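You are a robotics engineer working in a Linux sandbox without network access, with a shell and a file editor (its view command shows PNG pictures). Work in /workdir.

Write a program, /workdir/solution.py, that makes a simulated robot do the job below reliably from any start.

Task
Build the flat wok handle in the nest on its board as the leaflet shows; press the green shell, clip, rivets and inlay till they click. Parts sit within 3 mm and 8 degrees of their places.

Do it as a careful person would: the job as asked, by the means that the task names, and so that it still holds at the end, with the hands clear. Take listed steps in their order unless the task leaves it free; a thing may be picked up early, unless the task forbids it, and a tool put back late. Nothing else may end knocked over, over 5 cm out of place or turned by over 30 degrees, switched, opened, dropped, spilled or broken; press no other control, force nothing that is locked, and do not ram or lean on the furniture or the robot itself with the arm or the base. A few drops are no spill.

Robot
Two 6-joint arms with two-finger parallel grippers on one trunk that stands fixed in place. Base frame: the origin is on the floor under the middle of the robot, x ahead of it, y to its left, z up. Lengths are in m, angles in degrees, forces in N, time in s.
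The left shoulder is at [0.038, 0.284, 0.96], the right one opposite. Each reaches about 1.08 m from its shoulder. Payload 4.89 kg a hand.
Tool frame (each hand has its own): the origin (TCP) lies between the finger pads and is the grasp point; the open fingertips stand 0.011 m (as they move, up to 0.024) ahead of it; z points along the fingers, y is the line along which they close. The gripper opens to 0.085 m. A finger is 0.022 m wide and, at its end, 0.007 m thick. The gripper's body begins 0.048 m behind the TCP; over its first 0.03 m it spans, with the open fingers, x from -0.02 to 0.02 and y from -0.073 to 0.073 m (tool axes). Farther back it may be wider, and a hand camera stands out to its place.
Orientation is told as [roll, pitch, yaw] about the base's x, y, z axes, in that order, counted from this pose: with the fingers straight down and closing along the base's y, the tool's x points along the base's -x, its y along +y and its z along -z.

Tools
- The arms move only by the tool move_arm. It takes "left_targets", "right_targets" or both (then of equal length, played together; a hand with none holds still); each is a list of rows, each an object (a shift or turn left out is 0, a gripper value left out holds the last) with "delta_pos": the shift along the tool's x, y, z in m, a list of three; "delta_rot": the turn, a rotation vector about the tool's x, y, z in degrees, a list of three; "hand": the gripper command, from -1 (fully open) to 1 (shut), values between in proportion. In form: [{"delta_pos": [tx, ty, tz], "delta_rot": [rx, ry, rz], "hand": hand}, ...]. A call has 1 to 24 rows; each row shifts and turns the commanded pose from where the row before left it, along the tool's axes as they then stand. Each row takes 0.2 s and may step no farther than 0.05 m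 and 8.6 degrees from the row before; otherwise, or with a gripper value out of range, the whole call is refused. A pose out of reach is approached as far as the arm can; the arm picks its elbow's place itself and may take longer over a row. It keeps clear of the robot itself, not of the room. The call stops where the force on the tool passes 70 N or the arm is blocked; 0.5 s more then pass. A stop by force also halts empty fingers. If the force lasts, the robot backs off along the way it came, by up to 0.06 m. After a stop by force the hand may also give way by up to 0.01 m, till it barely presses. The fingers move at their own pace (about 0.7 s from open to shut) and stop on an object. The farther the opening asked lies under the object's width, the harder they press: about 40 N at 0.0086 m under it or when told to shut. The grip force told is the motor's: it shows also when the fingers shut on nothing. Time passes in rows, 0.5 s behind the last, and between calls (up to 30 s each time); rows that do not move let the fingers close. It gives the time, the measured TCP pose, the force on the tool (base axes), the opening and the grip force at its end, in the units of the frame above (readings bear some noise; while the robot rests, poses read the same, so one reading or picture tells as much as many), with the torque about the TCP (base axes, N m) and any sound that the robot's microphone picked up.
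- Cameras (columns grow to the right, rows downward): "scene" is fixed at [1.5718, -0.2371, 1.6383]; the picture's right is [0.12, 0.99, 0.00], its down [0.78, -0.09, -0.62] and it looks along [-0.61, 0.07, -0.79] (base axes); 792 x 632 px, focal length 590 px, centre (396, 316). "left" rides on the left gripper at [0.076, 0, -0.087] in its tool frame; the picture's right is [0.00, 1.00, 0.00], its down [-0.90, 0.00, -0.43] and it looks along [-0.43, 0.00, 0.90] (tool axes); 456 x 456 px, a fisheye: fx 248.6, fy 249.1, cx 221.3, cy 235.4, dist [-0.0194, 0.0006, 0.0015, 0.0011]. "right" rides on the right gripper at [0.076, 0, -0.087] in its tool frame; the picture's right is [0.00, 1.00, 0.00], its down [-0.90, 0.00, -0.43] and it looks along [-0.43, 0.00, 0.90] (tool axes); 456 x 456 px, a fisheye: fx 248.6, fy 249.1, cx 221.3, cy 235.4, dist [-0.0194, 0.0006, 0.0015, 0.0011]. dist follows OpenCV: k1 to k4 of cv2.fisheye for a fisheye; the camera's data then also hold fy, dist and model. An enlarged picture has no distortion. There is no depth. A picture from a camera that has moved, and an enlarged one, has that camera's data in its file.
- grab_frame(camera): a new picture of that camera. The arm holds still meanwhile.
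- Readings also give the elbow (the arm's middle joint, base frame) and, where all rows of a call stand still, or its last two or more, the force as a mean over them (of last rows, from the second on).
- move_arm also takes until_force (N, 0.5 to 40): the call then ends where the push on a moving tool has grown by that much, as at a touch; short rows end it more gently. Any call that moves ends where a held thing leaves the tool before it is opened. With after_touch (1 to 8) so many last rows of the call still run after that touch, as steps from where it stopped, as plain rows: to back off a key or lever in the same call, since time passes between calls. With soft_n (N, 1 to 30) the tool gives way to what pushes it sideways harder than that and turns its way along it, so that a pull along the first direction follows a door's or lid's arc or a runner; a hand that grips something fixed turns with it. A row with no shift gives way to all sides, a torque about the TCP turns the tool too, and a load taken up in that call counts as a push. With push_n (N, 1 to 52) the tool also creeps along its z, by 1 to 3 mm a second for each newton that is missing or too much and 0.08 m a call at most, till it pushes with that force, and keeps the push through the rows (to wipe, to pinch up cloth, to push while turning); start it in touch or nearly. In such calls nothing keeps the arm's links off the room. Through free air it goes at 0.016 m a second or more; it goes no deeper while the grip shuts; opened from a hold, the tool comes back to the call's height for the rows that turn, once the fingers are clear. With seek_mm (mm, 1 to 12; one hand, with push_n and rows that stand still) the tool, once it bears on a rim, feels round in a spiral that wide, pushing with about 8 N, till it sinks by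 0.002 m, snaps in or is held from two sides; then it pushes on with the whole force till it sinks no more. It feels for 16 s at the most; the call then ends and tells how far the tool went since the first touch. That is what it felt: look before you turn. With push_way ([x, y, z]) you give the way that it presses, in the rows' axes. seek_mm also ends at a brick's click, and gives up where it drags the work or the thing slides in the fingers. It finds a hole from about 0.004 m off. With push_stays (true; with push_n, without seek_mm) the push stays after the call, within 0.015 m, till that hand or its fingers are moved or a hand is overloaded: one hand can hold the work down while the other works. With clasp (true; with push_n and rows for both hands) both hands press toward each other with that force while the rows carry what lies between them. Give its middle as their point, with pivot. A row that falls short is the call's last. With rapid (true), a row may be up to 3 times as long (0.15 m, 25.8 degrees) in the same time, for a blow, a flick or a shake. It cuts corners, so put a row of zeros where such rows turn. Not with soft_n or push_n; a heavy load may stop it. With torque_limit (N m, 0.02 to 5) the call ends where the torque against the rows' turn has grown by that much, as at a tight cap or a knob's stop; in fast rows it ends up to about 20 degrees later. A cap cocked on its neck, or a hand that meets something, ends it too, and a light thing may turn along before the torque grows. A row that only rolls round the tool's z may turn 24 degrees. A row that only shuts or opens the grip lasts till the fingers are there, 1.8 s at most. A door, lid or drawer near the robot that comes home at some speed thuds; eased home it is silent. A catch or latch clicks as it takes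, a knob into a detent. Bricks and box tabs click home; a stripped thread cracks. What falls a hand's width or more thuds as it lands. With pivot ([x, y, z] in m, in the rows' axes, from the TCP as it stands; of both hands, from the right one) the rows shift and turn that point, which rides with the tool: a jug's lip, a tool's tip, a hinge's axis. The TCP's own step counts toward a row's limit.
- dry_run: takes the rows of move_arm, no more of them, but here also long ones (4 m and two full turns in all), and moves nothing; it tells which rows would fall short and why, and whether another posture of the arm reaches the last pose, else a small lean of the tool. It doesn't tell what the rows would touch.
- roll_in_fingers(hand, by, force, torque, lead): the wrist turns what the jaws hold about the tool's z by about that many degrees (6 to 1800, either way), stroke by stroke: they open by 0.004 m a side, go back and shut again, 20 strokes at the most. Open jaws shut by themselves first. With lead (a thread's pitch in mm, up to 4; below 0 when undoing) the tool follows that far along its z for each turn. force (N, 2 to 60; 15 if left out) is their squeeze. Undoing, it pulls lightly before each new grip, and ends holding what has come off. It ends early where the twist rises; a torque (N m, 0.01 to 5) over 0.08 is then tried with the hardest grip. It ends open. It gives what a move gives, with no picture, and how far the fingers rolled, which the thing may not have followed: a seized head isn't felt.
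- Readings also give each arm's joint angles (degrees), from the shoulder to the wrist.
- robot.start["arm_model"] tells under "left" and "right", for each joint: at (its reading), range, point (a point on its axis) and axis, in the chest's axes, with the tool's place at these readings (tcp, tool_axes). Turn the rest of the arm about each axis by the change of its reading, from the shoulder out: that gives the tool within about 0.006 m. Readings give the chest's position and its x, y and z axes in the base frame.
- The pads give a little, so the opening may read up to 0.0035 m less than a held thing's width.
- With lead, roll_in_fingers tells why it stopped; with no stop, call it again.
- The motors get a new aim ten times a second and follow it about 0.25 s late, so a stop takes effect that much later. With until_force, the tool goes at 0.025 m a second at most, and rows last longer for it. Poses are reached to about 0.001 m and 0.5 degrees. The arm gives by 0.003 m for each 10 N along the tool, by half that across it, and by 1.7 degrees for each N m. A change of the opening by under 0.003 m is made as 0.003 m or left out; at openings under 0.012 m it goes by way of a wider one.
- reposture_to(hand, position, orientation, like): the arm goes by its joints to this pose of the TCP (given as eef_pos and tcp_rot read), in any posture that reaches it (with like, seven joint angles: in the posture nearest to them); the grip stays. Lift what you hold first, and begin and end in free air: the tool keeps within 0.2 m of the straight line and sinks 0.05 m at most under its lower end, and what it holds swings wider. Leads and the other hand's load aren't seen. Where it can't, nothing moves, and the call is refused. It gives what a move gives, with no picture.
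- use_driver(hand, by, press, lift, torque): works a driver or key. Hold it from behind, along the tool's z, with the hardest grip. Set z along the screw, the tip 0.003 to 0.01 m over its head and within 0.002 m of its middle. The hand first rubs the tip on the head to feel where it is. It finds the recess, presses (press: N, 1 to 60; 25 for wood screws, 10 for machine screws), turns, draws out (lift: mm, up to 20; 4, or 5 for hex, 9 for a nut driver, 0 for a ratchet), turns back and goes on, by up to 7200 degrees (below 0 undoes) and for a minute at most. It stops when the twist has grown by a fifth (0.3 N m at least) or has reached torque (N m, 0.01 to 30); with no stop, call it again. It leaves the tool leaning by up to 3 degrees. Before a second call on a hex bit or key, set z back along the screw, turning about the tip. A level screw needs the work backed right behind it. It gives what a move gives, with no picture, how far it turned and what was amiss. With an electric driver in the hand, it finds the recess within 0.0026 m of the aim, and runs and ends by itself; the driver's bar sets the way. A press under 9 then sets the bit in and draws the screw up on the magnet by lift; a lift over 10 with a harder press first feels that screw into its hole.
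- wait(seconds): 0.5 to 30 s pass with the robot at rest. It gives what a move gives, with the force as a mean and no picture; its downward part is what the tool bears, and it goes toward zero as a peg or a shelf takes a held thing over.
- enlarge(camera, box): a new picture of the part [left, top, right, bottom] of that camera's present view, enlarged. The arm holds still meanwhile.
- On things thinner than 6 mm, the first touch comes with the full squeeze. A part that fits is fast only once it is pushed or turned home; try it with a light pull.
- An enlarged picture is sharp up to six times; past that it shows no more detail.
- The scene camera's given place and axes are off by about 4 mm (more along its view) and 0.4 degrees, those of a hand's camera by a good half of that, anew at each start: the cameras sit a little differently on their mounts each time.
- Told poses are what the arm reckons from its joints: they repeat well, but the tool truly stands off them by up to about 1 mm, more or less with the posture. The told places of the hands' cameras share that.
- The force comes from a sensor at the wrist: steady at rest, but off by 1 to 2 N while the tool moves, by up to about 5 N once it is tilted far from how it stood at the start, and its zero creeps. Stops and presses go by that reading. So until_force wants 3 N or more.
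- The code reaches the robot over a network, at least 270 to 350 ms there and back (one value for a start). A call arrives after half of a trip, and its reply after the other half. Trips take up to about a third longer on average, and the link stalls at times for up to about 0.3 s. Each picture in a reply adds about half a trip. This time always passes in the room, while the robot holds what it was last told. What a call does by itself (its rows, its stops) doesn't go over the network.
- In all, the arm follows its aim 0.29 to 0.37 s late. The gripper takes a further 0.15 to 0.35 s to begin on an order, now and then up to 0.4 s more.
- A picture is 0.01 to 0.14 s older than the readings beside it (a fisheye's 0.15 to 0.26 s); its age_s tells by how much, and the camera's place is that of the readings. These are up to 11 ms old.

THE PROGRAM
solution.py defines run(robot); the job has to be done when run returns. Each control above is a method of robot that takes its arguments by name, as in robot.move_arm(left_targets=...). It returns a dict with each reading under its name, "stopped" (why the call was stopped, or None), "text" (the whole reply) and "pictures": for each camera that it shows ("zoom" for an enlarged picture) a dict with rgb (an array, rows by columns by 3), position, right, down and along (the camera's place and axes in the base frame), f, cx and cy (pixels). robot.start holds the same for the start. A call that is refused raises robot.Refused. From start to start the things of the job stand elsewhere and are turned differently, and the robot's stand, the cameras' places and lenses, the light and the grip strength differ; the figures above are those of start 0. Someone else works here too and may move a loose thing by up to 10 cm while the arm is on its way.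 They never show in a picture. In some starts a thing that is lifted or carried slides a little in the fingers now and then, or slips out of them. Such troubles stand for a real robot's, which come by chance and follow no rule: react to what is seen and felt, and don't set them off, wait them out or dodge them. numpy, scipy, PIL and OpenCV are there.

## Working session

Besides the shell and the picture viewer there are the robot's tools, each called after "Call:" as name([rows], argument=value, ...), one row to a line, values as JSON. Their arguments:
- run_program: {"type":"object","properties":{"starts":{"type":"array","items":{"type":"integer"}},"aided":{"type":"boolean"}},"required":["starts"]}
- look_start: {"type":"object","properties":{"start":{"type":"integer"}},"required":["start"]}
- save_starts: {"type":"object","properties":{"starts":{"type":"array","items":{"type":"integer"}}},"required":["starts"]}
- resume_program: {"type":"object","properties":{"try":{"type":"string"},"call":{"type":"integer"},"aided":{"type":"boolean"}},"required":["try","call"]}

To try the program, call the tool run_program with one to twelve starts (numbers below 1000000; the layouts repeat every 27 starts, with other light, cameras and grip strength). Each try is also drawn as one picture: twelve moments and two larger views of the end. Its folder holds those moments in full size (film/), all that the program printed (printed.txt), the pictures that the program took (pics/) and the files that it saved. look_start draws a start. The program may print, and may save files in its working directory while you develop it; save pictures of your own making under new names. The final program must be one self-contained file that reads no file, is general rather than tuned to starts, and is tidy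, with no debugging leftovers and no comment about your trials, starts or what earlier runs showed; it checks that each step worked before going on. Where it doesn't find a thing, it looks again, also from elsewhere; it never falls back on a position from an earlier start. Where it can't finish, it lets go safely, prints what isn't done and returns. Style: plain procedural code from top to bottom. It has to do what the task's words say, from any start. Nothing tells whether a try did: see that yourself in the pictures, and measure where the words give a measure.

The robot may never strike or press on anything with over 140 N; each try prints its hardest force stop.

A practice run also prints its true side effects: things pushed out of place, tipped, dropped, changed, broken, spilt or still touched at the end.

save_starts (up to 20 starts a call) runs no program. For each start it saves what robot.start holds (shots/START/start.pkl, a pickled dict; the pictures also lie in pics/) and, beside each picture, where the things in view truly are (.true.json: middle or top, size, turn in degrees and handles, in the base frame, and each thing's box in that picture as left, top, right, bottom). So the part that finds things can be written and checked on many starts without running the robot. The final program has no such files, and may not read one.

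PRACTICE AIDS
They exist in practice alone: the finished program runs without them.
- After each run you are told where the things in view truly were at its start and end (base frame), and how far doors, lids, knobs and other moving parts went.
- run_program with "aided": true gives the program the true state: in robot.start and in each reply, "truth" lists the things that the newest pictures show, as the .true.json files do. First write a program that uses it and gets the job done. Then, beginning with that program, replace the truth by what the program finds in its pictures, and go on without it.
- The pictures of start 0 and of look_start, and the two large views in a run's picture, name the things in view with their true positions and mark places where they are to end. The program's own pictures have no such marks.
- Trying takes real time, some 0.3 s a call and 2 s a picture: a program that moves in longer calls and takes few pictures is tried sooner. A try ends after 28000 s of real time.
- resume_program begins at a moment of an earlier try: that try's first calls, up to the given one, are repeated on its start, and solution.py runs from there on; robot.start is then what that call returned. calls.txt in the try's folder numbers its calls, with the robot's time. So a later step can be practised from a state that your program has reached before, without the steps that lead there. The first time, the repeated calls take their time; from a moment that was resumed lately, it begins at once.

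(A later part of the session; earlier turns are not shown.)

```bash
cd /workdir && ls && ls src w && wc -l src/*.py && cat w/mk.sh w/dbg.py w/resat.sh w/res.py
```

```text
new
pics
runs
shots
solution.py
src
src_pre_tidy
src_r13
src_r15
src_r18
src_r19
start0
w
src:
a_geom.py
b_models.py
c_fit.py
d_arm.py
e_board.py
f_find.py
g_plan.py
h_work.py

w:
a.png
b.png
ba.py
ba12.pkl
ba2.py
ba3.py
c.png
c1.py
c2.py
c3.py
c4.py
c5.py
c6.py
cal.pkl
cal2.pkl
collect.py
dbg.py
dl.py
drift.py
e1.py
e2.py
e3.py
e4.py
ed.py
env.py
g.py
lg.sh
lib0.py
loads.pkl
loads_r.pkl
m0.png
m18.png
m27.png
m9.png
mk.sh
mont.py
o.txt
ortho.py
pm.py
poses.pkl
poses2.pkl
res.json
res.py
res_clip.py
resat.sh
sheet.py
show.py
sum.sh
t1.py
t10.py
t11.py
t12.py
t13.py
t14.py
t15.py
t16.py
t17.py
t2.py
t20.py
t21.py
t22.py
t23.py
t24.py
t25.py
t26.py
t27.py
t3.py
t4.log
t4.py
t5.py
t6.log
t6.py
t7.py
t8.py
t9.py
tr.py
truth.txt
v1.py
v2.py
v3.py
v4.py
x1.py
  196 src/a_geom.py
   80 src/b_models.py
  232 src/c_fit.py
  366 src/d_arm.py
  136 src/e_board.py
  243 src/f_find.py
  155 src/g_plan.py
  568 src/h_work.py
 1976 total
#!/bin/bash
# usage: mk.sh [extra files]
cd /workdir; cat src/[a-z]_*.py "$@" > solution.py; python -c "import ast;ast.parse(open('solution.py').read())"; wc -l solution.py


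# ---- development hooks
import pickle as _pk, time as _tm, re as _re, resource as _rs, traceback as _tb
np.set_printoptions(precision=2, suppress=True, linewidth=200)
cv2.setNumThreads(1)
_V, _t0, _out = [], _tm.time(), open('log.txt', 'w')
_print = print
def print(*a, **k):
    _print(*a, **k)
    if not k: _print('[%4.0f 0 0 v0] !!' % STATE['reading']['clock'], *a, file=_out)
def _log(*a): print('[%4.0f %4.0f %3.0f v%d]' % (STATE['reading']['clock'], _tm.time() - _t0, _tm.process_time(), len(_V)), *a, file=_out, flush=True)
def wrist_force(hand): return np.array(STATE['reading'][hand + '_wrist_force'])
def _f(v): return '(' + ' '.join('%.1f' % x for x in np.ravel(v)) + ')'
def _tw(T):
    t = to_twist(T); return _f(t[:3]) + _f(np.degrees(t[3:]))
def _wrap(name, after=None, before=None):
    old = globals()[name]
    def new(*a, **k):
        s = before(*a, **k) if before else None
        r = old(*a, **k)
        if after: after(r, s, *a, **k)
        return r
    globals()[name] = new
def _snap(): return {'poses': dict(STATE['poses']), 'load': STATE['load'] and dict(STATE['load']), 'aim': dict(STATE['aim']), 'done': list(STATE['done'])}
def _view(v, s, hand, *a):
    _V.append({'png': cv2.imencode('.png', v['rgb'])[1], **{k: v[k] for k in ('camera', 'told', 'f', 'centre', 'screens')}, 'by': _tb.extract_stack()[-3].name, 'before': _snap(), 'fits': [], 'gap': jaw_gap(hand)})
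    v['id'] = len(_V) - 1
_wrap('take_view', _view)
def _settled(r, s, model, T, views, *a, **k):
    kind = [n for n, m in MODELS.items() if m is model]
    for v in views:
        if kind and 'id' in v: _V[v['id']]['fits'].append((kind[0], r[0], r[1]))
_wrap('settle', _settled)
_wrap('adjust_mount', lambda r, s, hand, *a: _log('mount', hand, _tw(MOUNT[hand]), 'shell', _f(r[0][:3, 3]), 'score %.2f' % r[1]))
_wrap('survey', lambda r, s, n: _log('survey', {k: _f(on_board(T[:3, 3])) for k, T in STATE['poses'].items()}))
def _best(kind, first): return max([f[2] for v in _V[first:] for f in v['fits'] if f[0] == kind] + [0])
_wrap('confirm', lambda r, s, n, *a: _log('confirm', n, r, '%.2f' % _best(kind_of(n), s), ('misfit ' + _f(deviation(n)) + _f(apply(inv(place_of(n)), STATE['poses'][n][:3, 3]))) if over_handle(n) else _f(on_board(middle_of(kind_of(n), STATE['poses'][n]))) + ' tilt %.0f' % angle_between(STATE['poses'][n][:3, 2], Z)), lambda n, *a: len(_V))
_wrap('choose_grasp', lambda p, s, n, g, *a: p and _log('plan', n, len(g), a[1], p and '%s cost %.1f w %.0f+%.1f/%.1f lean %.0f>%.0f grip %s' % (p['hand'], p['cost'], p['width'], (p['opening'] - p['width']) / 2, (p['release'] - p['width']) / 2, angle_between((p['from'] @ p['grip'])[:3, 2], -Z), angle_between((p['to'] @ p['grip'])[:3, 2], -Z), _f(inv(p['grip'])[:3, 3]))))
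_wrap('creep', lambda r, s, hand, *a: _log('  creep left %.1f' % r, 'F', _f(wrist_force(hand)), 'gap %.1f' % jaw_gap(hand)))
_wrap('pick_up', lambda r, s, n, p: _log('  picked gap %.1f' % jaw_gap(p['hand']), 'seen %.2f' % _V[-1]['fits'][-1][2], 'off', _f(_V[-1]['fits'][-1][1][:3, 3] - p['from'][:3, 3])))
_wrap('refit_load', lambda r, s, v: _log('  load', _f([f[2] * 10 for f in _V[-1]['fits'][-3:]]), 'moved', _f(STATE['load']['pose'][:3, 3] - s[:3, 3]), _f(np.degrees(to_twist(STATE['load']['pose'] @ inv(s))[3:])), 'SLID' * (STATE['load']['gripped'] is not s)), lambda v: STATE['load']['gripped'])
_wrap('square_up', lambda r, s: _log('squared'))
_wrap('refit_handle', lambda r, s, v, p: _log('  whole' * (p > 2), '  handle %.2f' % _V[v[-1]['id']]['fits'][-1][2], _f(apply(inv(s), STATE['poses']['lower'][:3, 3])[:2]), '%.2f' % np.degrees(to_twist(inv(s) @ STATE['poses']['lower'])[5])), lambda v, p: STATE['poses']['lower'])
_wrap('feel_for_seat', lambda r, s, h, l: _log('  seek moved', _f(apply(inv(STATE['poses']['lower']), STATE['aim'][h][:3, 3]) - s), STATE['reading']['text'].split('\n')[0][:0]), lambda h, l: apply(inv(STATE['poses']['lower']), STATE['aim'][h][:3, 3]))
_wrap('set_board', lambda r, s, T: _log('BOARD', _f(STATE['board'][:3, 3])))
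_wrap('drag', lambda r, s, n: _log('DRAG', n))
_wrap('press', lambda r, s, n: _log('press', n, STATE['clicked']))
_known = _re.compile(r'^(clock|left|right|chest|hardest press)')
def _sent(r, s, hand, rows, **o):
    extra = [l for l in r['text'].split('\n') if l and not _known.match(l)]
    if r['stopped'] or extra: _log('    >', {k: v for k, v in o.items() if k != 'push_way'}, r['stopped'] and r['stopped'].replace('the force on the tool changed by as much as was asked', 'touch')[:60], [l[:200] for l in extra if l != r['stopped']], 'F', _f(wrist_force(hand)))
    elif 'push_n' in o: _log('    push', o['push_n'], _f(tool_pose(hand)[:3, 3]), 'F', _f(wrist_force(hand)))
_wrap('send', _sent)
_wrap('fit_part', lambda r, s, n: _log('DONE', n))
_line_up, _spoilt = line_up, set()
def line_up(place):
    _line_up(place)
    n = STATE['load']['name']
    if INJECT and n in INJECT and n not in _spoilt:
        _spoilt.add(n); _log('INJECT', n); nudge(STATE['load']['hand'], STATE['board'][:3, :3] @ INJECT[n])
INJECT = {}
_wrap('search_handle', lambda r, s, n, v: _log('ON HANDLE', n, [(_f(apply(inv(STATE['poses']['lower']), middle_of(kind_of(n), T))), '%.0f' % angle_between(T[:3, 2], Z), '%.2f' % c) for T, c in r[:3]]))
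_bring, _rng, DROPS = bring, np.random.default_rng(), 0.0
def bring(goal, height):
    view = _bring(goal, height)
    L = STATE['load']; n = L['name']
    if n != 'tang' and ('d', n) not in _spoilt and np.linalg.norm(goal[:3, 3] - place_of(n)[:3, 3]) < 3:
        _spoilt.add(('d', n))
        if _rng.random() < DROPS:
            way = _rng.uniform(-1, 1, 3) * [25, 16, 0]; _log('DROP', n, _f(way))
            nudge(L['hand'], STATE['board'][:3, :3] @ way + 8 * Z); set_opening(L['hand'], L['width'] + 8); L['lost'] = True
            raise Trouble('dropped on purpose')
    return view
_run = run
def run(robot):
    if int(robot.start['right_eef_pos'][0] * 1e4 + .5) % 2: INJECT.clear()
    try: _run(robot)
    finally:
        _pk.dump({'V': _V, 'mount': MOUNT, 'wood': WOOD, 'board': STATE['board'], 'end': _snap()}, open('dbg.pkl', 'wb'))
        _print('done', len(STATE['done']))
        _log('end', 'done', len(STATE['done']), 'rss', _rs.getrusage(0).ru_maxrss // 1024)
#!/bin/bash
# resat.sh RUN VIEW 'parts json' [codefile]: writes res.json, prints the call to resume at
python - "$@" <<'P'
import sys,json
run,view=sys.argv[1],int(sys.argv[2])
json.dump({'run':run,'view':view,'parts':json.loads(sys.argv[3]),'code':open(sys.argv[4]).read() if len(sys.argv)>4 else ''},open('/workdir/w/res.json','w'))
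calls=[l.split() for l in open(f'/workdir/runs/{run}/calls.txt')]
n=[i for i,c in enumerate(calls) if c[3]=='enlarge'][view]
while calls[n][3]!='move_arm': n-=1
print('resume at',calls[n])
P
/workdir/w/mk.sh /workdir/w/dbg.py /workdir/w/res.py

# ---- resume harness
import json as _js
class _Proxy:
    def __init__(s, robot, start): s._r, s.start = robot, start
    def __getattr__(s, k): return getattr(s._r, k)
def _run(robot):
    C = _js.load(open('/workdir/w/res.json'))
    first = _pk.load(open('/workdir/shots/%s/start.pkl' % C['run'].split('start')[1], 'rb'))
    D = _pk.load(open('/workdir/runs/%s/dbg.pkl' % C['run'], 'rb'))
    begin(_Proxy(robot, {**first, **{k: v for k, v in robot.start.items() if k != 'pictures'}}))
    MOUNT.update(D['mount']); WOOD.update(D['wood']); o = D['V'][C['view']]; b = o['before']
    STATE.update(poses=dict(b['poses']), done=list(b['done']), busy=o['camera'], board=D['V'][20]['before']['poses']['lower'] @ inv(NEST))
    STATE['opening'] = {h: jaw_gap(h) for h in SIDE}
    del D
    exec(C.get('code', ''), globals())
    try:
        for name in C['parts']:
            fit_part(name); note_done(name)
    except Trouble as trouble:
        print('Stopped', trouble)
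```

```bash
cd /workdir && cat src/g_plan.py
```

```text
# ---------------------------------------------------------------- choosing a grasp

# Where each kind can be gripped: middle and half size of the block between the pads, the closing axis and a cost.
GRIPS = {
    'tang': [((-35.5, 0, 18), (1.03, 20, 9), 0, 0), ((0, 0, 1.4), (28, 11, 1.4), 1, 4)],
    'white': [(ORIGIN, (21, 11.5, 5.85), 1, 0), (ORIGIN, (24, 8.5, 5.85), 0, 2), (ORIGIN, (24, 11.5, 5.85), 2, 3)],
    'balance': [(ORIGIN, (20, 13.5, 5.5), 1, 0), (ORIGIN, (22, 11.5, 5.5), 0, 2), (ORIGIN, (20, 11.5, 7), 2, 3)],
    'liner': [(ORIGIN, (0, 7.65, 8.6), 1, 0), (ORIGIN, (6, 6, 9.6), 2, 3)],
    'green': [((x, 0, 7.2), (20, 18, 7.2), 1, abs(x) / 12) for x in (0, -35, 35, -60)]
    + [((0, 0, 7.2), (20, 18, 7.8), 2, 5)],
    'clip': [(ORIGIN, (5, 20.4, 10.9), 1, 0), ((0, 0, 10), (5, 18, 0.9), 0, 4), ((0, 0, 10), (5, 10, 0.9), 2, 4)],
    'rivet': [((0, 0, 2.9), (0, 6, 2.9), 1, 0), ((0, 0, -3.2), (0, 3.35, 3.2), 1, 4),
              ((0, 0, -0.7), (2, 2, 7.35), 2, 5)],
    'inlay': [(ORIGIN, (30, 12, 3), 1, 0), (ORIGIN, (35, 11, 3), 0, 3), (ORIGIN, (30, 11, 3), 2, 3)]}
# Room for each finger beside the part, and what it costs to make do with it when picking up and when letting go.
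ROOMS = np.array([7, 4.5, 3.2, 2.2])
PICK_COSTS, RELEASE_COSTS = np.array([0, 1, 2.5, 5]), np.array([0, 0, 0.3, 1])


def depth_in_pad(x, z):
    """How far points lie inside a pad's outline, with z counted from its tip."""
    return np.minimum(11 - np.abs(x), -z)


def stances_of(kind):
    """The ways to set the pads on a part: for each grip and lean, tool poses in the part's frame and their costs."""
    model, stances = MODELS[kind], []
    places = np.mgrid[-15:15.1:1 if kind == 'rivet' else 1.5, -6:13.1:1].reshape(2, -1).T
    for middle, half, axis, cost in GRIPS[kind]:
        closing, width = np.eye(3)[axis], 2 * half[axis]
        ahead = -X if axis == 2 else -Z
        face = np.unique(np.mgrid[-1:1:15j, -1:1:15j, -1:1:15j].reshape(3, -1).T * half * (1 - closing), axis=0)
        bulges = model['edges'][::2, :3] - middle
        bulges = bulges[np.abs(bulges[:, axis]) > half[axis] + 0.5]
        full = 11 / max(half @ np.abs(np.cross(closing, ahead)), 11)
        for lean in np.arange(0, 360, {'rivet': 5, 'clip': 7.5, 'green': 7.5}.get(kind, 15)):
            axes = shift(*middle) @ turn(closing, lean) @ frame(np.cross(closing, ahead), closing, ahead, ORIGIN)
            on_face, on_bulges = ((points @ axes[:3, [0, 2]]).T[:, None] - places.T[..., None]
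                                  for points in (face, bulges))
            held = np.clip(depth_in_pad(*on_face) / 2.6, 0, 1)
            good = (held.mean(1) > 0.15 * full) & (held.max(1) > 0.99)
            good &= depth_in_pad(*on_bulges).max(1, initial=-9) < -1
            if good.any():
                held, (slide, depth) = held[good], places[good].T
                tools = np.repeat(axes[None], len(held), axis=0)
                tools[:, :3, 3] = apply(axes, np.c_[slide, 0 * slide, depth - tip_ahead(width)])
                lever = held @ (face @ axes[:3, 0]) / held.sum(1)
                costs = cost + 5 * np.maximum(1 - held.mean(1) / full, 0) ** 2 + (lever / 6) ** 2 + (slide / 12) ** 2
                stances.append({'tools': tools, 'costs': costs, 'width': width, 'across': axis == 1 and cost == 0})
    return stances


def finger_outlines(width):
    """Points round both fingers, in slices from that width outward: through the fingers, then at each of the ROOMS."""
    pad = [(x, z) for x in (-11, 11) for z in np.arange(-35, 0, 4)] + [(x, 0) for x in np.linspace(-11, 11, 9)]
    link = [(x, z) for x in (-7.5, 7.5) for z in np.arange(-41, -4, 4)] + [(x, -5) for x in (-4, 0, 4)]
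    offsets = np.r_[0, 3.2, 6.5, 6.5 + ROOMS[::-1]]
    slices = []
    for offset in offsets:
        tip = tip_ahead(width + 2 * max(offset - 6.5, 0))
        slices.append([(x, s * (width / 2 + offset + out), tip + z) for outline, out in ((pad, 0), (link, 6.5))
                       for x, z in outline for s in (1, -1)])
    return np.array(slices)


def finger_costs(tools, outlines, maps, room_costs):
    """For tool poses that differ in place only: what the fingers' nearness to other things costs, and their room."""
    tools = inv(STATE['board']) @ tools
    places = np.float32(tools[:, None, None, :3, 3] - [*MAP_CORNER - 0.5, 0])
    points = np.float32(outlines @ tools[0, :3, :3].T) + places
    cells = np.int32(points[..., 0]) * MAP_SIZE[1] + np.int32(points[..., 1])
    near, roomy = (np.minimum.accumulate((points[..., 2] - maps[key].take(cells, mode='clip')).min(2), axis=1)[:, :2:-1]
                   for key in ('near', 'roomy'))
    costs = np.where(near > 0.6, room_costs + (np.maximum(2.6 - near, 0) / 1.4) ** 2 + 1.5 * (roomy < 0.5), np.inf)
    return costs.min(1), ROOMS[costs.argmin(1)]


def reach_costs(tools, steepest):
    """What it costs each hand to take each of the tool poses, as it is and turned half round."""
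    lean, skew = angle_between(tools[:, :3, 2], -Z), np.degrees(np.arcsin(np.clip(np.abs(tools[:, 2, 1]), 0, 1)))
    both = np.array([tools, tools @ HALF_TURN])
    sight = 90 - angle_between(both[..., :3, :3] @ CAMERA[:3, 3], Z)
    own = (lean / 35) ** 2 + (skew / 20) ** 2 + (np.maximum(40 - sight, 0) / 12) ** 2
    own = np.where((lean < steepest) & (skew < 42) & (sight > 12), own, np.inf)
    return np.array([solve_arm(hand, both)['cost'] + own for hand in SIDE])


def body_cost(hand, T, opening, maps):
    """What the nearness of the palm, the wrist and the arm to other things costs, also on the way in and out."""
    reach = solve_arm(hand, np.array([T, shift(0, 0, 45) @ T]))['cost'].max()
    if not np.isfinite(reach) or heights_above(maps['roomy'], apply(T, hand_points(opening)[1])).min() < 2:
        return np.inf
    palm = heights_above(maps['wide'], apply(T, hand_points(opening)[1])).min()
    arm = arm_clearance(hand, T, maps['wide'])
    return np.inf if palm < -12 or arm < 0 else (max(6 - palm, 0) / 8) ** 2 + (max(35 - arm, 0) / 16) ** 2


def alike(kind, T):
    """T, and the other poses in which the part is the same."""
    if kind in ROUND:
        level = np.degrees(np.arctan2(T[2, 1], T[2, 0])) if abs(T[2, 2]) < 0.99 else 0
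        return [T @ turn(Z, level + spin) for spin in range(0, 360, 15)]
    return [T, T @ HALF_TURN] if kind in TWO_WAY else [T]


def choose_grasp(name, goals, short, aside, worth):
    """The cheapest way to take the part to one of the goal poses, letting go up to short mm above it.

    None if there is no way that costs less than worth.
    With aside, the fingers come down so many mm off the part's middle, and push it clear as they close.
    """
    kind, pose = kind_of(name), STATE['poses'][name]
    ways_in = list(product(alike(kind, pose)[:12] if kind in ROUND else [pose], {aside, -aside}))
    spins, starts = np.array([(T, T @ shift(0, off, 0)) for T, off in ways_in]).swapaxes(0, 1)
    goals = np.array(goals)
    around, with_part = survey_map(others_than(name)), survey_map(STATE['poses'])
    hands, raised = list(SIDE), shift(0, 0, short) @ goals
    switch = np.array([0.7 * (hand != STATE['busy']) + 0.7 * (hand == 'left') for hand in hands])[:, None, None]
    options = []
    for stance in [stance for stance in STANCES[kind] if stance['across'] or not aside]:
        usual = stance['tools'][np.argmin(stance['costs'])]
        picks, places = reach_costs(starts @ usual, 70) + switch, reach_costs(raised @ usual, 93)
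        options.append(((picks.min(2) + places.min(2)).min() + stance['costs'].min(), stance, picks, places))
    best = {'cost': worth}
    for bound, stance, picks, places in sorted(options, key=lambda option: option[0]):
        if bound >= best['cost']:
            break
        tools, width = stance['tools'], stance['width']
        outlines, tables = finger_outlines(width), []
        for poses, reach, room_costs in ((starts, picks, PICK_COSTS), (raised, places, RELEASE_COSTS)):
            least = reach.min((0, 1))
            tried = [i for i in np.argsort(least)[:14] if least[i] < least.min() + best['cost'] - bound]
            tables.append({i: finger_costs(poses[i] @ tools, outlines, around, room_costs) for i in tried})
        ways = []
        for (i, (at_pick, pick_rooms)), (j, (at_place, place_rooms)) in product(tables[0].items(), tables[1].items()):
            costs = stance['costs'] + at_pick + at_place
            k = np.argmin(costs)
            ways += [(costs[k] + picks[h, f, i] + places[h, f, j], h, f, i, j, k, pick_rooms[k], place_rooms[k])
                     for h, f in np.ndindex(2, 2)]
        for cost, h, f, i, j, k, pick_room, place_room in sorted(ways)[:25]:
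            if cost >= best['cost']:
                break
            grip, opening, release = tools[k] @ turn(Z, 180 * f), width + 2 * pick_room, width + 2 * place_room
            cost += body_cost(hands[h], starts[i] @ grip, opening, with_part)
            cost += body_cost(hands[h], raised[j] @ grip, release, around)
            cost += 4 * sum(is_near(starts[i] @ grip, tool, 15, 20) for tool in STATE['tried'])
            if cost < best['cost']:
                best = {'cost': cost, 'hand': hands[h], 'grip': grip, 'to': goals[j], 'from': spins[i],
                        'aside': inv(spins[i]) @ starts[i], 'width': width, 'opening': opening, 'release': release}
    return best if 'hand' in best else None


STANCES = {kind: stances_of(kind) for kind in GRIPS}
```

```bash
cd /workdir && cat src/h_work.py | head -c 29000
```

```text
# ---------------------------------------------------------------- the steps of the leaflet

# Each part's place on the lower shell, in the leaflet's order.
PLACES = {'tang': shift(-63.3, 0, 4.1), 'white': shift(-50.8, 0, 12.75), 'balance': shift(7.2, 0, 11.1),
          'liner': shift(66.1, 0, 13.7), 'green': shift(0, 0, 9), 'clip': shift(-76.8, 0, 14.4),
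          'rivet 1': shift(-64.05, 0, 23.4), 'rivet 2': shift(-38.05, 0, 23.4), 'inlay': shift(13, 0, 26.4)}
TITLES = {'tang': 'bracket tang', 'white': 'white heat block', 'balance': 'balance block', 'liner': 'brass hole liner',
          'green': 'green upper shell', 'clip': 'steel neck clip', 'rivet 1': 'first rivet', 'rivet 2': 'second rivet',
          'inlay': 'red grip inlay'}
# How far above its place a part can first meet something, and from where on it is surely guided.
ENTRY = {'tang': (10.5, 6), 'white': (7.6, 4), 'balance': (4.5, 2.2), 'liner': (4.5, 2.2), 'green': (9.5, 4),
         'clip': (20, 10), 'rivet': (8, 3), 'inlay': (2, 2.5)}
# The height over its origin at which a part is pressed.
PRESSED_AT = {'green': 14.4, 'clip': 10.9, 'rivet': 6.65, 'inlay': 3}
# How far above its place a part that clicks may be let go.
LET_GO_ABOVE = {'green': 1, 'clip': 1, 'rivet': 3, 'inlay': 1.5}
STAND_OFF, SHELL_WIDTH = 45, 36


def place_of(name):
    return STATE['poses']['lower'] @ PLACES[name]


def held_pose(hand):
    return STATE['aim'][hand] @ STATE['load']['pose']


def screened(views, name):
    """The views, with what the other parts and the load hide left out."""
    things = [(kind_of(other), T) for other, T in others_than(name).items()]
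    if STATE['load'] is not None and STATE['load']['name'] != name:
        things.append((STATE['load']['kind'], held_pose(STATE['load']['hand'])))
    centre = STATE['poses'][name][:3, 3]
    screens = [planes @ inv(T) - [0, 0, 0, 0.4 * (kind != 'lower')] for kind, T in things
               if np.linalg.norm(T[:3, 3] - centre) < 160 and kind not in ('lower', 'green')
               for planes in MODELS[kind]['planes']]
    screens += [planes @ inv(T) for kind, T in things if kind == 'green' for planes in MODELS[kind]['planes'][:1]]
    return [dict(view, screens=view['screens'] + screens) for view in views]


def move_handle(move):
    """Notes that the handle has moved; if farther than its nest lets it, the board has slid with all that is on it."""
    poses, built = STATE['poses'], ['lower'] + STATE['done']
    for name in built:
        poses[name] = move @ poses[name]
    if not is_near(poses['lower'], STATE['board'] @ NEST, 3, 2):
        slide = poses['lower'] @ inv(STATE['board'] @ NEST)
        for name in poses.keys() - built:
            if (np.abs(on_board(middle_of(kind_of(name), poses[name]))[:2]) < BOARD_HALF).all():
                poses[name] = slide @ poses[name]
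        set_board(poses['lower'])


def refit_handle(views, play):
    """Finds the handle within about play mm; gives the views lined up with it, or None if they don't show it there."""
    base = 'green' if 'green' in STATE['done'] else 'lower'
    model, old, clear = MODELS[base], STATE['poses'][base], screened(views, base)
    spread = np.array([play, max(play, 1.5), 0.1, 0.1, 0.1, max(play / 4, 0.6)])
    T, score = settle(model, old, clear, spread, tries=int(3 + play))
    if score < (0.2 if play < 10 else 0.3):
        return None
    T, mended = fit(model, T, clear, stiffness_of(T, spread), (1, 0.7, 0.5), old, 0.5 if len(views) > 1 else 0.01)
    move_handle(on_level(T) @ inv(on_level(old)))
    return [dict(view, told=lined_up['told']) for view, lined_up in zip(views, mended)]


def over_handle(name):
    x, y, _ = apply(inv(STATE['poses']['lower']), middle_of(kind_of(name), STATE['poses'][name]))
    return bool(abs(x) < 95 and abs(y) < 22)


def sunk(name, T):
    """Whether the part would be deeper in the handle than it can get."""
    _, y, z = apply(inv(place_of(name)) @ T, MIDDLE[kind_of(name)]) - MIDDLE[kind_of(name)]
    return abs(y) < 12 and z < -4


def close_views(name):
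    """Two close views of where the part is thought to be; where that is on the handle, the handle is found anew."""
    kind = kind_of(name)
    centre, views, of_handle = middle_of(kind, STATE['poses'][name]), [], []
    x, y, _ = apply(inv(STATE['poses']['lower']), centre)
    behind_handle = abs(x) < 110 and 15 < y < 42
    stations = [(along, 0.15 if behind_handle else -0.35, 1) for along in (-0.45, 0.45)]
    hand = min(SIDE, key=lambda hand: 3 * (hand != STATE['busy']) + sum(
        min(viewpoint(hand, centre, STATE['board'][:3, :3] @ toward, 190)[1], 20) for toward in stations))
    for toward in stations:
        look_from(hand, centre, toward, 190)
        views.append(take_view(hand, apply(STATE['poses'][name], MODELS[kind]['vertices']), 28))
        if over_handle(name) and kind != 'green':
            of_handle.append(take_view(hand, apply(STATE['poses']['lower'], SHELL_BOX), 14))
    if not of_handle:
        return views
    if refit_handle(of_handle, 6) is None:
        refit_handle(handle_views(), 30)
    return refit_handle(views, 0.7) or views


def confirm(name, again=True):
    """Says whether a close look finds the part where it is thought to be; one that is well off is looked at again."""
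    kind, views = kind_of(name), close_views(name)
    T = expected = STATE['poses'][name]
    if over_handle(name):
        views = screened(views, name)
        starts = [T, min(alike(kind, place_of(name)), key=lambda pose: turn_between(pose, T))]
        fits = ranked(name, [settle(MODELS[kind], pose, views, (3, 3, 4, 6, 6, 5)) for pose in starts])
        T, score = best_of(result for result in fits if not sunk(name, result[0]))
        if score < FOUND[kind] + 0.05:
            T, score = best_of([(T, score + 0.03)] + search_handle(name, views))
    else:
        middle = on_board(middle_of(kind, T))[:2]
        T, score = examine(kind, T, views, 4, 10)
        if kind in ROUND or score < FOUND[kind] + 0.05:
            T, score = best_of([(T, score)] + search(name, views, middle - 25, middle + 25))
    if score < FOUND[kind] * (0.75 if over_handle(name) else 1):
        return False
    STATE['poses'][name] = T
    if again and np.linalg.norm(middle_of(kind, T) - middle_of(kind, expected)) > 12:
        return confirm(name, False)
    return True


def locate(name):
    """Finds the part's exact pose: where it was last seen, else near there, on the handle or anywhere on the bench."""
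    areas = [(BENCH_LOW, BENCH_HIGH, stations) for stations in STATIONS]
    areas += [(FAR_LOW, np.array([-60, FAR_HIGH[1]]), STATIONS[0]),
              (np.array([-80, FAR_LOW[1]]), FAR_HIGH, STATIONS[1])]
    areas.insert(1, 'handle')
    if name in STATE['poses']:
        if confirm(name):
            return
        on_handle = over_handle(name)
        middle = on_board(middle_of(kind_of(name), STATE['poses'].pop(name)))[:2]
        areas = [(middle - 120, middle + 120, STATIONS[0])] + ['handle'] * on_handle + areas
    for area in areas:
        if area == 'handle':
            fits = search_handle(name, handle_views())
        else:
            fits = search(name, bench_views(*area), *area[:2])
        for T, score in fits[:2]:
            STATE['poses'][name] = T
            if score > 0.2 and confirm(name):
                return
            del STATE['poses'][name]
    raise Missing('it was not found')


def creep(hand, goal, force, slow):
    """Moves straight to the goal, slowly over the last so many mm, till something is touched; gives the mm left."""
    start = STATE['aim'][hand]
    way = start[:3, 3] - goal[:3, 3]
    length = np.linalg.norm(way)
    stops = np.linspace(min(slow, length), 0, int(min(slow, length) / 1.2) + 2)
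    poses = [shift(*left * unit(way)) @ goal for left in stops[int(slow >= length):]]
    if follow(hand, poses, 12, until_force=force):
        return 0
    return float((STATE['aim'][hand][:3, 3] - goal[:3, 3]) @ unit(way))


def nudge(hand, way):
    return follow(hand, [shift(*way) @ STATE['aim'][hand]])


def still_held():
    load = STATE['load']
    return not load['lost'] and (load['width'] < 6 or jaw_gap(load['hand']) > load['width'] - 4.5)


def let_go(hand, opening):
    """Opens the fingers, notes where the load was left, and backs away from it."""
    load = STATE['load']
    if load is not None:
        STATE['poses'][load['name']] = held_pose(hand)
        if not still_held() and not over_handle(load['name']):
            STATE['poses'][load['name']] = dropped(load['kind'], levelled(load['kind'], held_pose(hand))[0])
        STATE['load'] = None
    set_opening(hand, opening)
    nudge(hand, 35 * unit(Z - STATE['aim'][hand][:3, 2]))


def pick_up(name, plan):
    """Takes the part as planned, after a last look from just above it."""
    hand, kind = plan['hand'], kind_of(name)
    model, grip = MODELS[kind], plan['aside'] @ plan['grip']
    set_opening(hand, plan['opening'])
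    travel(hand, plan['from'] @ grip @ shift(0, 0, -STAND_OFF))
    views = screened([take_view(hand, apply(plan['from'], model['vertices']), 10)], name)
    T, score = settle(model, plan['from'], views, (2.2, 2.2, 0.8, 0.3, 0.3, 2))
    STATE['tried'].append(plan['from'] @ grip)
    if score < 0.45 * FOUND[kind] or np.linalg.norm(T[:3, 3] - plan['from'][:3, 3]) > 4:
        raise Trouble('it is no longer where it was seen')
    STATE['poses'][name] = T
    follow(hand, [T @ grip @ shift(0, 0, -STAND_OFF + 12)])
    left = creep(hand, T @ grip, 5, 9)
    if left > 3:
        raise Trouble('a finger met something on its way down')
    if STATE['reading']['stopped']:
        nudge(hand, (0.8 + tip_ahead(plan['width']) - tip_ahead(plan['opening'])) * Z)
        left += 1
    set_opening(hand, max(plan['width'] - 9, 0))
    pose = inv(plan['grip'] @ shift(0, 0, -left))
    STATE['load'] = {'name': name, 'kind': kind, 'hand': hand, 'width': plan['width'], 'pose': pose, 'gripped': pose,
                     'taken at': STATE['aim'][hand], 'opening': plan['opening'], 'lost': False}
    del STATE['poses'][name]
    if not still_held() or jaw_gap(hand) > plan['width'] + 3 or not nudge(hand, 14 * Z):
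        raise Trouble('the fingers did not get hold of it')
    STATE['tried'].pop()


def refit_load(view):
    """Finds how the load sits in the fingers; it has slid in them only if it clearly shows elsewhere in the picture.

    The pads let a part slide far more readily than turn, so a turn needs the more support the larger it is.
    """
    load = STATE['load']
    model, tool = MODELS[load['kind']], STATE['aim'][load['hand']]
    gripped, tilt = tool @ load['gripped'], 0.5 if load['kind'] == 'rivet' else 3
    T, score = settle(model, gripped, [view], (2, 0.3, 0.4, 0.5, tilt, 0.5), tool)
    slides = [settle(model, gripped, [view], (2.5, 0.5, 6, 1, k * tilt, 1), tool, tries)
              for k, tries in ((0.5, 5), (4, 12))]
    slid, better = best_of((pose, seen - 0.015 * max(turn_between(gripped, pose) - 1.5, 0)) for pose, seen in slides)
    before, after = (apply(pose, model['vertices']) for pose in (gripped, slid))
    in_sight = np.linalg.norm(cross(after - before, unit(before - camera_pose(view)[:3, 3])), axis=1).max()
    if better > score + 0.07 and in_sight > 1.5:
        T, score, load['gripped'] = slid, better, inv(tool) @ slid
    if score < 0.2:
        raise Trouble('it is not seen in the fingers')
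    load['pose'] = inv(tool) @ T


def tool_for(goal):
    """The tool's pose that has the load at the goal pose, if the arm stays clear of the bench there."""
    load = STATE['load']
    tool = goal @ inv(load['pose'])
    if arm_clearance(load['hand'], tool, FIXED_MAP) < 3:
        raise Trouble('it has turned too far in the fingers')
    return tool


def bring(goal, height):
    """Carries the load to so many mm over the goal pose, and looks at both."""
    load = STATE['load']
    hand, vertices = load['hand'], MODELS[load['kind']]['vertices']
    travel(hand, shift(0, 0, height) @ goal @ inv(load['pose']))
    view = take_view(hand, np.vstack([apply(held_pose(hand), vertices), apply(goal, vertices)]), 18)
    refit_load(view)
    return view


def set_down(plan):
    """Puts the load down on the board, for a better grasp."""
    hand = plan['hand']
    bring(plan['to'], 25)
    above = tool_for(shift(0, 0, 15) @ plan['to'])
    follow(hand, [above])
    creep(hand, shift(0, 0, -18) @ above, 4, 10)
    let_go(hand, plan['opening'])


def look_past_load(hand):
    """Sees where the handle is from beside it, for a load that hides it from above."""
    shell, load = STATE['poses']['lower'], STATE['load']
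    above = shift(0, 0, 75) @ place_of(load['name']) @ inv(load['pose'])
    tools = np.array([above @ shift(back, side, 0) for back in (-25, 0) for side in (60, -60)])
    costs = solve_arm(hand, tools)['cost'] + [0, 0.1, 1, 1.1]
    if np.isfinite(costs.min()):
        travel(hand, tools[np.argmin(costs)])
        refit_handle([take_view(hand, apply(shell, SHELL_BOX), 5)], 6)


def line_up(place):
    """Brings the load to a pose in the handle's frame, by what the camera shows of both."""
    load = STATE['load']
    hand = load['hand']
    wanted = tool_for(STATE['poses']['lower'] @ place)
    follow(hand, [shift(0, 0, max(STATE['aim'][hand][2, 3] - wanted[2, 3], 0)) @ wanted, wanted])
    for _ in range(3):
        view = take_view(hand, apply(held_pose(hand), MODELS[load['kind']]['vertices']), 22)
        refit_load(view)
        if load['kind'] != 'green':
            refit_handle([view], 0.7)
        goal = STATE['poses']['lower'] @ place
        if is_near(held_pose(hand), goal, 2.5, 0.8):
            error = (goal - held_pose(hand))[:3, 3] * [1, 1, 0]
            if np.abs(error).max() > 0.55:
                nudge(hand, np.round(error))
            return
        follow(hand, [tool_for(goal)])


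def lower_load(hand, level):
    """Lowers the load till it touches, 1 mm under that level at most; gives how far above the level it is."""
    height = held_pose(hand)[2, 3] - level
    return creep(hand, shift(0, 0, -height - 1) @ STATE['aim'][hand], 7, height + 1) - 1


def feel_for_seat(hand, level):
    """Lets the load, which bears on a rim, feel round for its way in; gives how far above the level it ends."""
    before = held_pose(hand)[2, 3] - level
    send(hand, [{}] * 2, push_n=9, seek_mm=3, push_way=(-STATE['aim'][hand][2, :3]).tolist())
    STATE['aim'][hand] = tool_pose(hand)
    left = held_pose(hand)[2, 3] - level
    return lower_load(hand, level) if 2.5 < left < before - 5 else left


def straddle(hand, clip):
    """Takes the clip's legs past the handle's edges: rolled for the first, drawn against that edge, and levelled.

    Feeling round on the edge instead would roll the handle out of its nest.
    """
    ways = []
    for s in (1, -1):
        rolled = turned_about(np.array([0, s * 18.45, -10.9]), X, -10 * s)
        steps = [shift(0, 1.6 * s, 0) @ rolled, shift(0, 1.6 * s, -6.5) @ rolled, shift(0, -0.9 * s, -6.5) @ rolled,
                 shift(0, -0.9 * s, -6.5), shift(0, 0, -8)]
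        ways.append(clip @ steps @ inv(STATE['load']['pose']))
    tools = min(ways, key=lambda way: solve_arm(hand, way)['cost'].max() - min(arm_clearance(hand, way[1], FIXED_MAP), 30))
    follow(hand, tools, 2, until_force=6)


def insert(name, plan):
    """Lowers the load into its place on the handle."""
    hand, kind = plan['hand'], kind_of(name)
    entry, guided = ENTRY[kind]
    place = inv(STATE['poses']['lower']) @ plan['to']
    if kind == 'green':
        look_past_load(hand)
        travel(hand, shift(0, 0, entry + 25) @ STATE['poses']['lower'] @ place @ inv(STATE['load']['pose']))
    elif refit_handle([bring(plan['to'], entry + 25)], 1.5) is None:
        raise Trouble('the handle is not where it was')
    for dx, dy in ((0, 0), (0, 1), (0, -1), (1.2, 0), (-1.2, 0)):
        line_up(shift(dx, dy, entry + 4) @ place)
        if kind == 'clip':
            straddle(hand, STATE['poses']['lower'] @ shift(dx, dy, entry + 4) @ place)
        left = lower_load(hand, plan['to'][2, 3])
        if guided <= left < entry + 3 and kind != 'clip' and still_held():
            left = feel_for_seat(hand, plan['to'][2, 3])
        if not still_held():
            raise Trouble('it slipped out of the fingers')
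        if left < guided:
            return let_go(hand, plan['release'])
        nudge(hand, max(entry + 4 - left, 2) * Z)
    raise Trouble('it does not go into its place')


def spare_spots(name):
    """Places on the board (its frame) with much room round them."""
    free = np.abs(survey_map(others_than(name))['exact']) < 0.5
    room = cv2.distanceTransform(np.uint8(free), cv2.DIST_L2, 3)
    x, y = np.indices(room.shape) + MAP_CORNER[:, None, None]
    score = np.minimum(room, RADIUS[kind_of(name)] + 35) - 0.03 * np.hypot(x, y + 10)
    return [np.r_[cell + MAP_CORNER, 0] for cell in peaks(np.where(free, score, -np.inf), 2, 50)]


def spare_poses(name):
    """Lists of poses on the board from which the part is easier to grip, the best list first.

    A rivet gives the fingers a deep hold for setting it upright only where it lies on its rim and its tip.
    """
    kind = kind_of(name)
    spots = [STATE['board'] @ shift(*spot) @ turn(Z, way) for spot in spare_spots(name) for way in range(0, 360, 30)]
    spins = (np.eye(4), HALF_TURN) if kind in ROUND else (np.eye(4),)
    sideways = [rest for rest, _ in USUAL_RESTS[kind] + OTHER_RESTS[kind] if abs(rest[2, 2]) < 0.75]
    best, others = ([turn(Y, 68)], [turn(Y, 94), turn(Y, 115)]) if kind == 'rivet' else ([np.eye(4)], sideways)
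    best, others = ([lowered_to(kind, spot @ rest @ shift(*-MIDDLE[kind]), 0) @ spin
                     for spot, rest, spin in product(spots, rests, spins)] for rests in (best, others))
    handy = [[T for T in poses if T[2, 2] > 0.9 or angle_between(T[:3, 2] * [1, 1, 0], -X) < 62]
             for poses in (best, others)]
    return [handy[0], best, handy[1], others] if kind == 'rivet' else [best, handy[1], others]


def drag(name):
    """Draws a part that cannot be gripped to where it has more room, with the shut fingertips on its top."""
    kind, maps = kind_of(name), survey_map(others_than(name))
    points = apply(STATE['poses'][name], MODELS[kind]['edges'][:, :3])
    top, bottom = points[points[:, 2] > points[:, 2].max() - 1].mean(0), height_of(kind, STATE['poses'][name])
    room = cv2.distanceTransform(np.uint8((maps['exact'] < bottom + 2) & (maps['exact'] > -20)), cv2.DIST_L2, 3)
    gains = [(min(map_at(room, points + 5 * way).min(), 4) + min(map_at(room, points + 14 * way).min(), 12)
              - 0.1 * np.linalg.norm(on_board(top + 14 * way)[:2]), way) for way in circle(0, 0, 0, 1)]
    way = max(gains, key=lambda gain: gain[0])[1]
    start, stroke = (top - 4 * way, 16 * way) if kind in ROUND else (top, 25 * way)
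    tools, tip = VIEW_AXES.copy(), box(-11, 11, -6.5, 6.5, tip_ahead(0), tip_ahead(0))
    for tool in tools:
        corners = apply(tool, tip)
        tool[:3, 3] = start - corners[corners[:, 2] < corners[:, 2].min() + 1].mean(0)
    own = (angle_between(tools[:, :3, 2], -Z) / 15) ** 2 + 3 * (tools[:, :3, 1] @ way) ** 2
    costs = np.array([solve_arm(hand, tools)['cost'] + own + (hand != STATE['busy']) for hand in SIDE])
    for h, i in zip(*np.unravel_index(np.argsort(costs, None)[:np.isfinite(costs).sum()], costs.shape)):
        hand, ends = list(SIDE)[h], (tools[i], shift(*stroke) @ tools[i])
        if all(heights_above(maps['near'], apply(T, hand_points(0)[0])).min() > 0.8
               and body_cost(hand, T, 0, maps) < 9 for T in ends):
            break
    else:
        raise Trouble('there is no way to grip it')
    set_opening(hand, 0)
    travel(hand, shift(0, 0, 14) @ tools[i])
    creep(hand, shift(0, 0, -2) @ tools[i], 3, 10)
    follow(hand, [shift(*stroke) @ STATE['aim'][hand]], 2, push_n=4)
    STATE['aim'][hand] = tool_pose(hand)
    STATE['poses'][name] = shift(*stroke * (0.5 if kind in ROUND else 1)) @ STATE['poses'][name]
    nudge(hand, 30 * Z)


def move_part(name, limit):
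    """Takes the part to its place, or else to where it can be gripped for that, at a cost under the limit."""
    kind, best = kind_of(name), None
    aims = [(-1, alike(kind, place_of(name)), LET_GO_ABOVE.get(kind, 0.3))]
    aims += [(rank, goals, 1) for rank, goals in enumerate(spare_poses(name))]
    for (rank, goals, short), aside in product(aims, (0, 3.7 if kind in ROUND else 1.2)):
        toll = (8 + 4 * rank + 15 * (rank >= STATE['detour']) if rank >= 0 else 0) + 6 * (aside > 0)
        plan = choose_grasp(name, goals, short, aside, min(limit - toll, 35)) if toll < limit else None
        if plan is not None:
            best, limit = dict(plan, rank=rank), plan['cost'] + toll
    if best is None and over_handle(name):
        raise Trouble('there is no way to grip it')
    if best is None:
        return drag(name)
    pick_up(name, best)
    if best['rank'] < 0:
        return insert(name, best)
    set_down(best)
    STATE['detour'] = best['rank']


def deviation(name):
    """How far the part is from its place: sideways and upward (mm), and turned (degrees)."""
    kind, T, place = kind_of(name), STATE['poses'][name], place_of(name)
    off = middle_of(kind, T) - middle_of(kind, place)
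    turned = angle_between(T[:3, 2], place[:3, 2])
    if kind not in ROUND:
        turned = min(turn_between(pose, T) for pose in alike(kind, place))
    return np.hypot(*off[:2]), off[2], turned


def square_up():
    """Pinches both shells at the neck, so that the green one lies flush on the lower one and the clip will fit."""
    maps = survey_map({name: T for name, T in STATE['poses'].items() if not over_handle(name)})
    tools = np.array([STATE['poses']['lower'] @ shift(x, 0, 3 + tip_ahead(SHELL_WIDTH)) @ DOWN
                      for x in (-58, -48, -68)])
    costs, rooms = finger_costs(tools, finger_outlines(SHELL_WIDTH), maps, PICK_COSTS)
    costs = costs + reach_costs(tools, 10) + np.array([hand != STATE['busy'] for hand in SIDE])[:, None, None]
    if np.isfinite(costs.min()):
        h, flip, i = np.unravel_index(np.argmin(costs), costs.shape)
        hand, tool, opening = list(SIDE)[h], tools[i] @ turn(Z, 180 * flip), SHELL_WIDTH + 2 * rooms[i]
        set_opening(hand, opening)
        travel(hand, shift(0, 0, 35) @ tool)
        if creep(hand, tool, 5, 24) < 2.5:
            set_opening(hand, SHELL_WIDTH - 9)
        let_go(hand, opening)


def press(name):
    """Presses the part home with the shut fingertips, harder if it does not click.

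    The arm strays outward as it gives under the load, so the push leans a little toward the shoulder.
    """
    kind = kind_of(name)
    if kind == 'green':
        square_up()
    top = apply(STATE['poses'][name], PRESSED_AT[kind] * Z)
    heading = STATE['poses']['lower'][:3, :3]
    tools = np.array([shift(*top) @ frame(*heading.T, ORIGIN) @ turn(Z, yaw) @ DOWN @ shift(0, 0, -tip_ahead(0))
                      for yaw in ((0, 180) if kind in ('green', 'inlay') else (0, 90, 180, 270))])
    costs = {(hand, i): cost + (hand != STATE['busy']) + np.abs(solve_arm(hand, tools[i])['angles'][3]) / 200
             for hand in SIDE for i, cost in enumerate(solve_arm(hand, tools)['cost'])}
    hand, i = min(costs, key=costs.get)
    set_opening(hand, 0)
    travel(hand, shift(0, 0, 14) @ tools[i])
    creep(hand, shift(0, 0, -4) @ tools[i], 4, 10)
    way = unit(0.12 * unit((STATE['shoulder'][hand] - top) * [1, 1, 0]) - Z) @ tools[i, :3, :3]
    for force in (24, 38):
        if not STATE['clicked']:
            send(hand, [{}] * 8, push_n=force, push_way=way.tolist())
    STATE['aim'][hand] = tool_pose(hand)
    nudge(hand, 30 * Z)


def put_back(load):
    """Lowers the load till it rests: where it was taken, else on a free spot of the board, else where it is."""
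    hand, taken = load['hand'], load['taken at']
    part = taken @ load['pose']
    middle = middle_of(load['kind'], part)
    spots = [lowered_to(load['kind'], shift(*apply(STATE['board'], spot) - middle) @ part, 0)
             for spot in spare_spots(load['name'])]
    for rest in [part] + spots:
        try:
            travel(hand, shift(0, 0, 20) @ rest @ inv(load['pose']))
        except Trouble:
            if not still_held():
                return
            continue
        creep(hand, shift(0, 0, -2) @ rest @ inv(load['pose']), 4, 12)
        return
    creep(hand, shift(0, 0, BENCH_HEIGHT - held_pose(hand)[2, 3] - 20) @ STATE['aim'][hand], 4, 0)


def recover():
    """Brings the busy hand back to free air, with its load put down."""
    hand, load = STATE['busy'], STATE['load']
    if hand is None:
        return
    if load is not None and still_held() and not is_near(STATE['aim'][hand], load['taken at'], 3, 3):
        put_back(load)
    let_go(hand, STATE['opening'][hand] if load is None else load['opening'])


def fit_part(name):
    """Does one step of the leaflet, and sees that it is done."""
    kind, presses, troubles, misses = kind_of(name), 0, 0, 0
    STATE.update(clicked=False, tried=[], detour=np.inf)
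    for attempt in range(16):
        try:
            if troubles == 2:
                troubles = 0
                refit_handle(handle_views(), 30)
                survey([other for other in PLACES if other not in STATE['done'] + [name]])
            locate(name)
            sideways, upward, turned = deviation(name)
            if STATE['clicked'] and sideways < 8 and upward < 4 and turned < 12:
                return
            STATE['clicked'] = False
            if kind not in PRESSED_AT and sideways < 2.2 and upward < 1.5 and turned < 5:
                return
            if kind in PRESSED_AT and sideways < 2.2 and upward < 7 and turned < 8 and presses < 2:
                presses += 1
                press(name)
            else:
                presses = 0
                move_part(name, 32 if attempt % 3 < 2 else 60)
        except Trouble as trouble:
            print('The %s: %s.' % (TITLES[name], trouble))
            troubles, misses = troubles + 1, misses + isinstance(trouble, Missing)
            recover()
            if misses == 3:
                break
    raise Trouble('the %s could not be fitted' % TITLES[name])


def note_done(name):
    """From the green shell on, the handle is known by that shell, which hides the lower one."""
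    STATE['done'].append(name)
    if name == 'green':
        STATE['poses']['lower'] = on_level(STATE['poses']['green'])
        STATE['poses']['green'] = place_of('green')


def run(robot):
    begin(robot)
    try:
        park('left')
        far_view = find_shell()
        calibrate('left', [])
        set_board(calibrate('right', [far_view]))
        survey(PLACES)
        for name in PLACES:
            fit_part(name)
            note_done(name)
    except Trouble as trouble:
        missing = ', '.join(TITLES[name] for name in PLACES if name not in STATE['done'])
        print('Stopped: %s. Not done: %s.' % (trouble, missing))
        recover()
    if STATE['busy'] is not None:
        try:
            park(STATE['busy'])
        except Trouble:
            nudge(STATE['busy'], 100 * Z)
```

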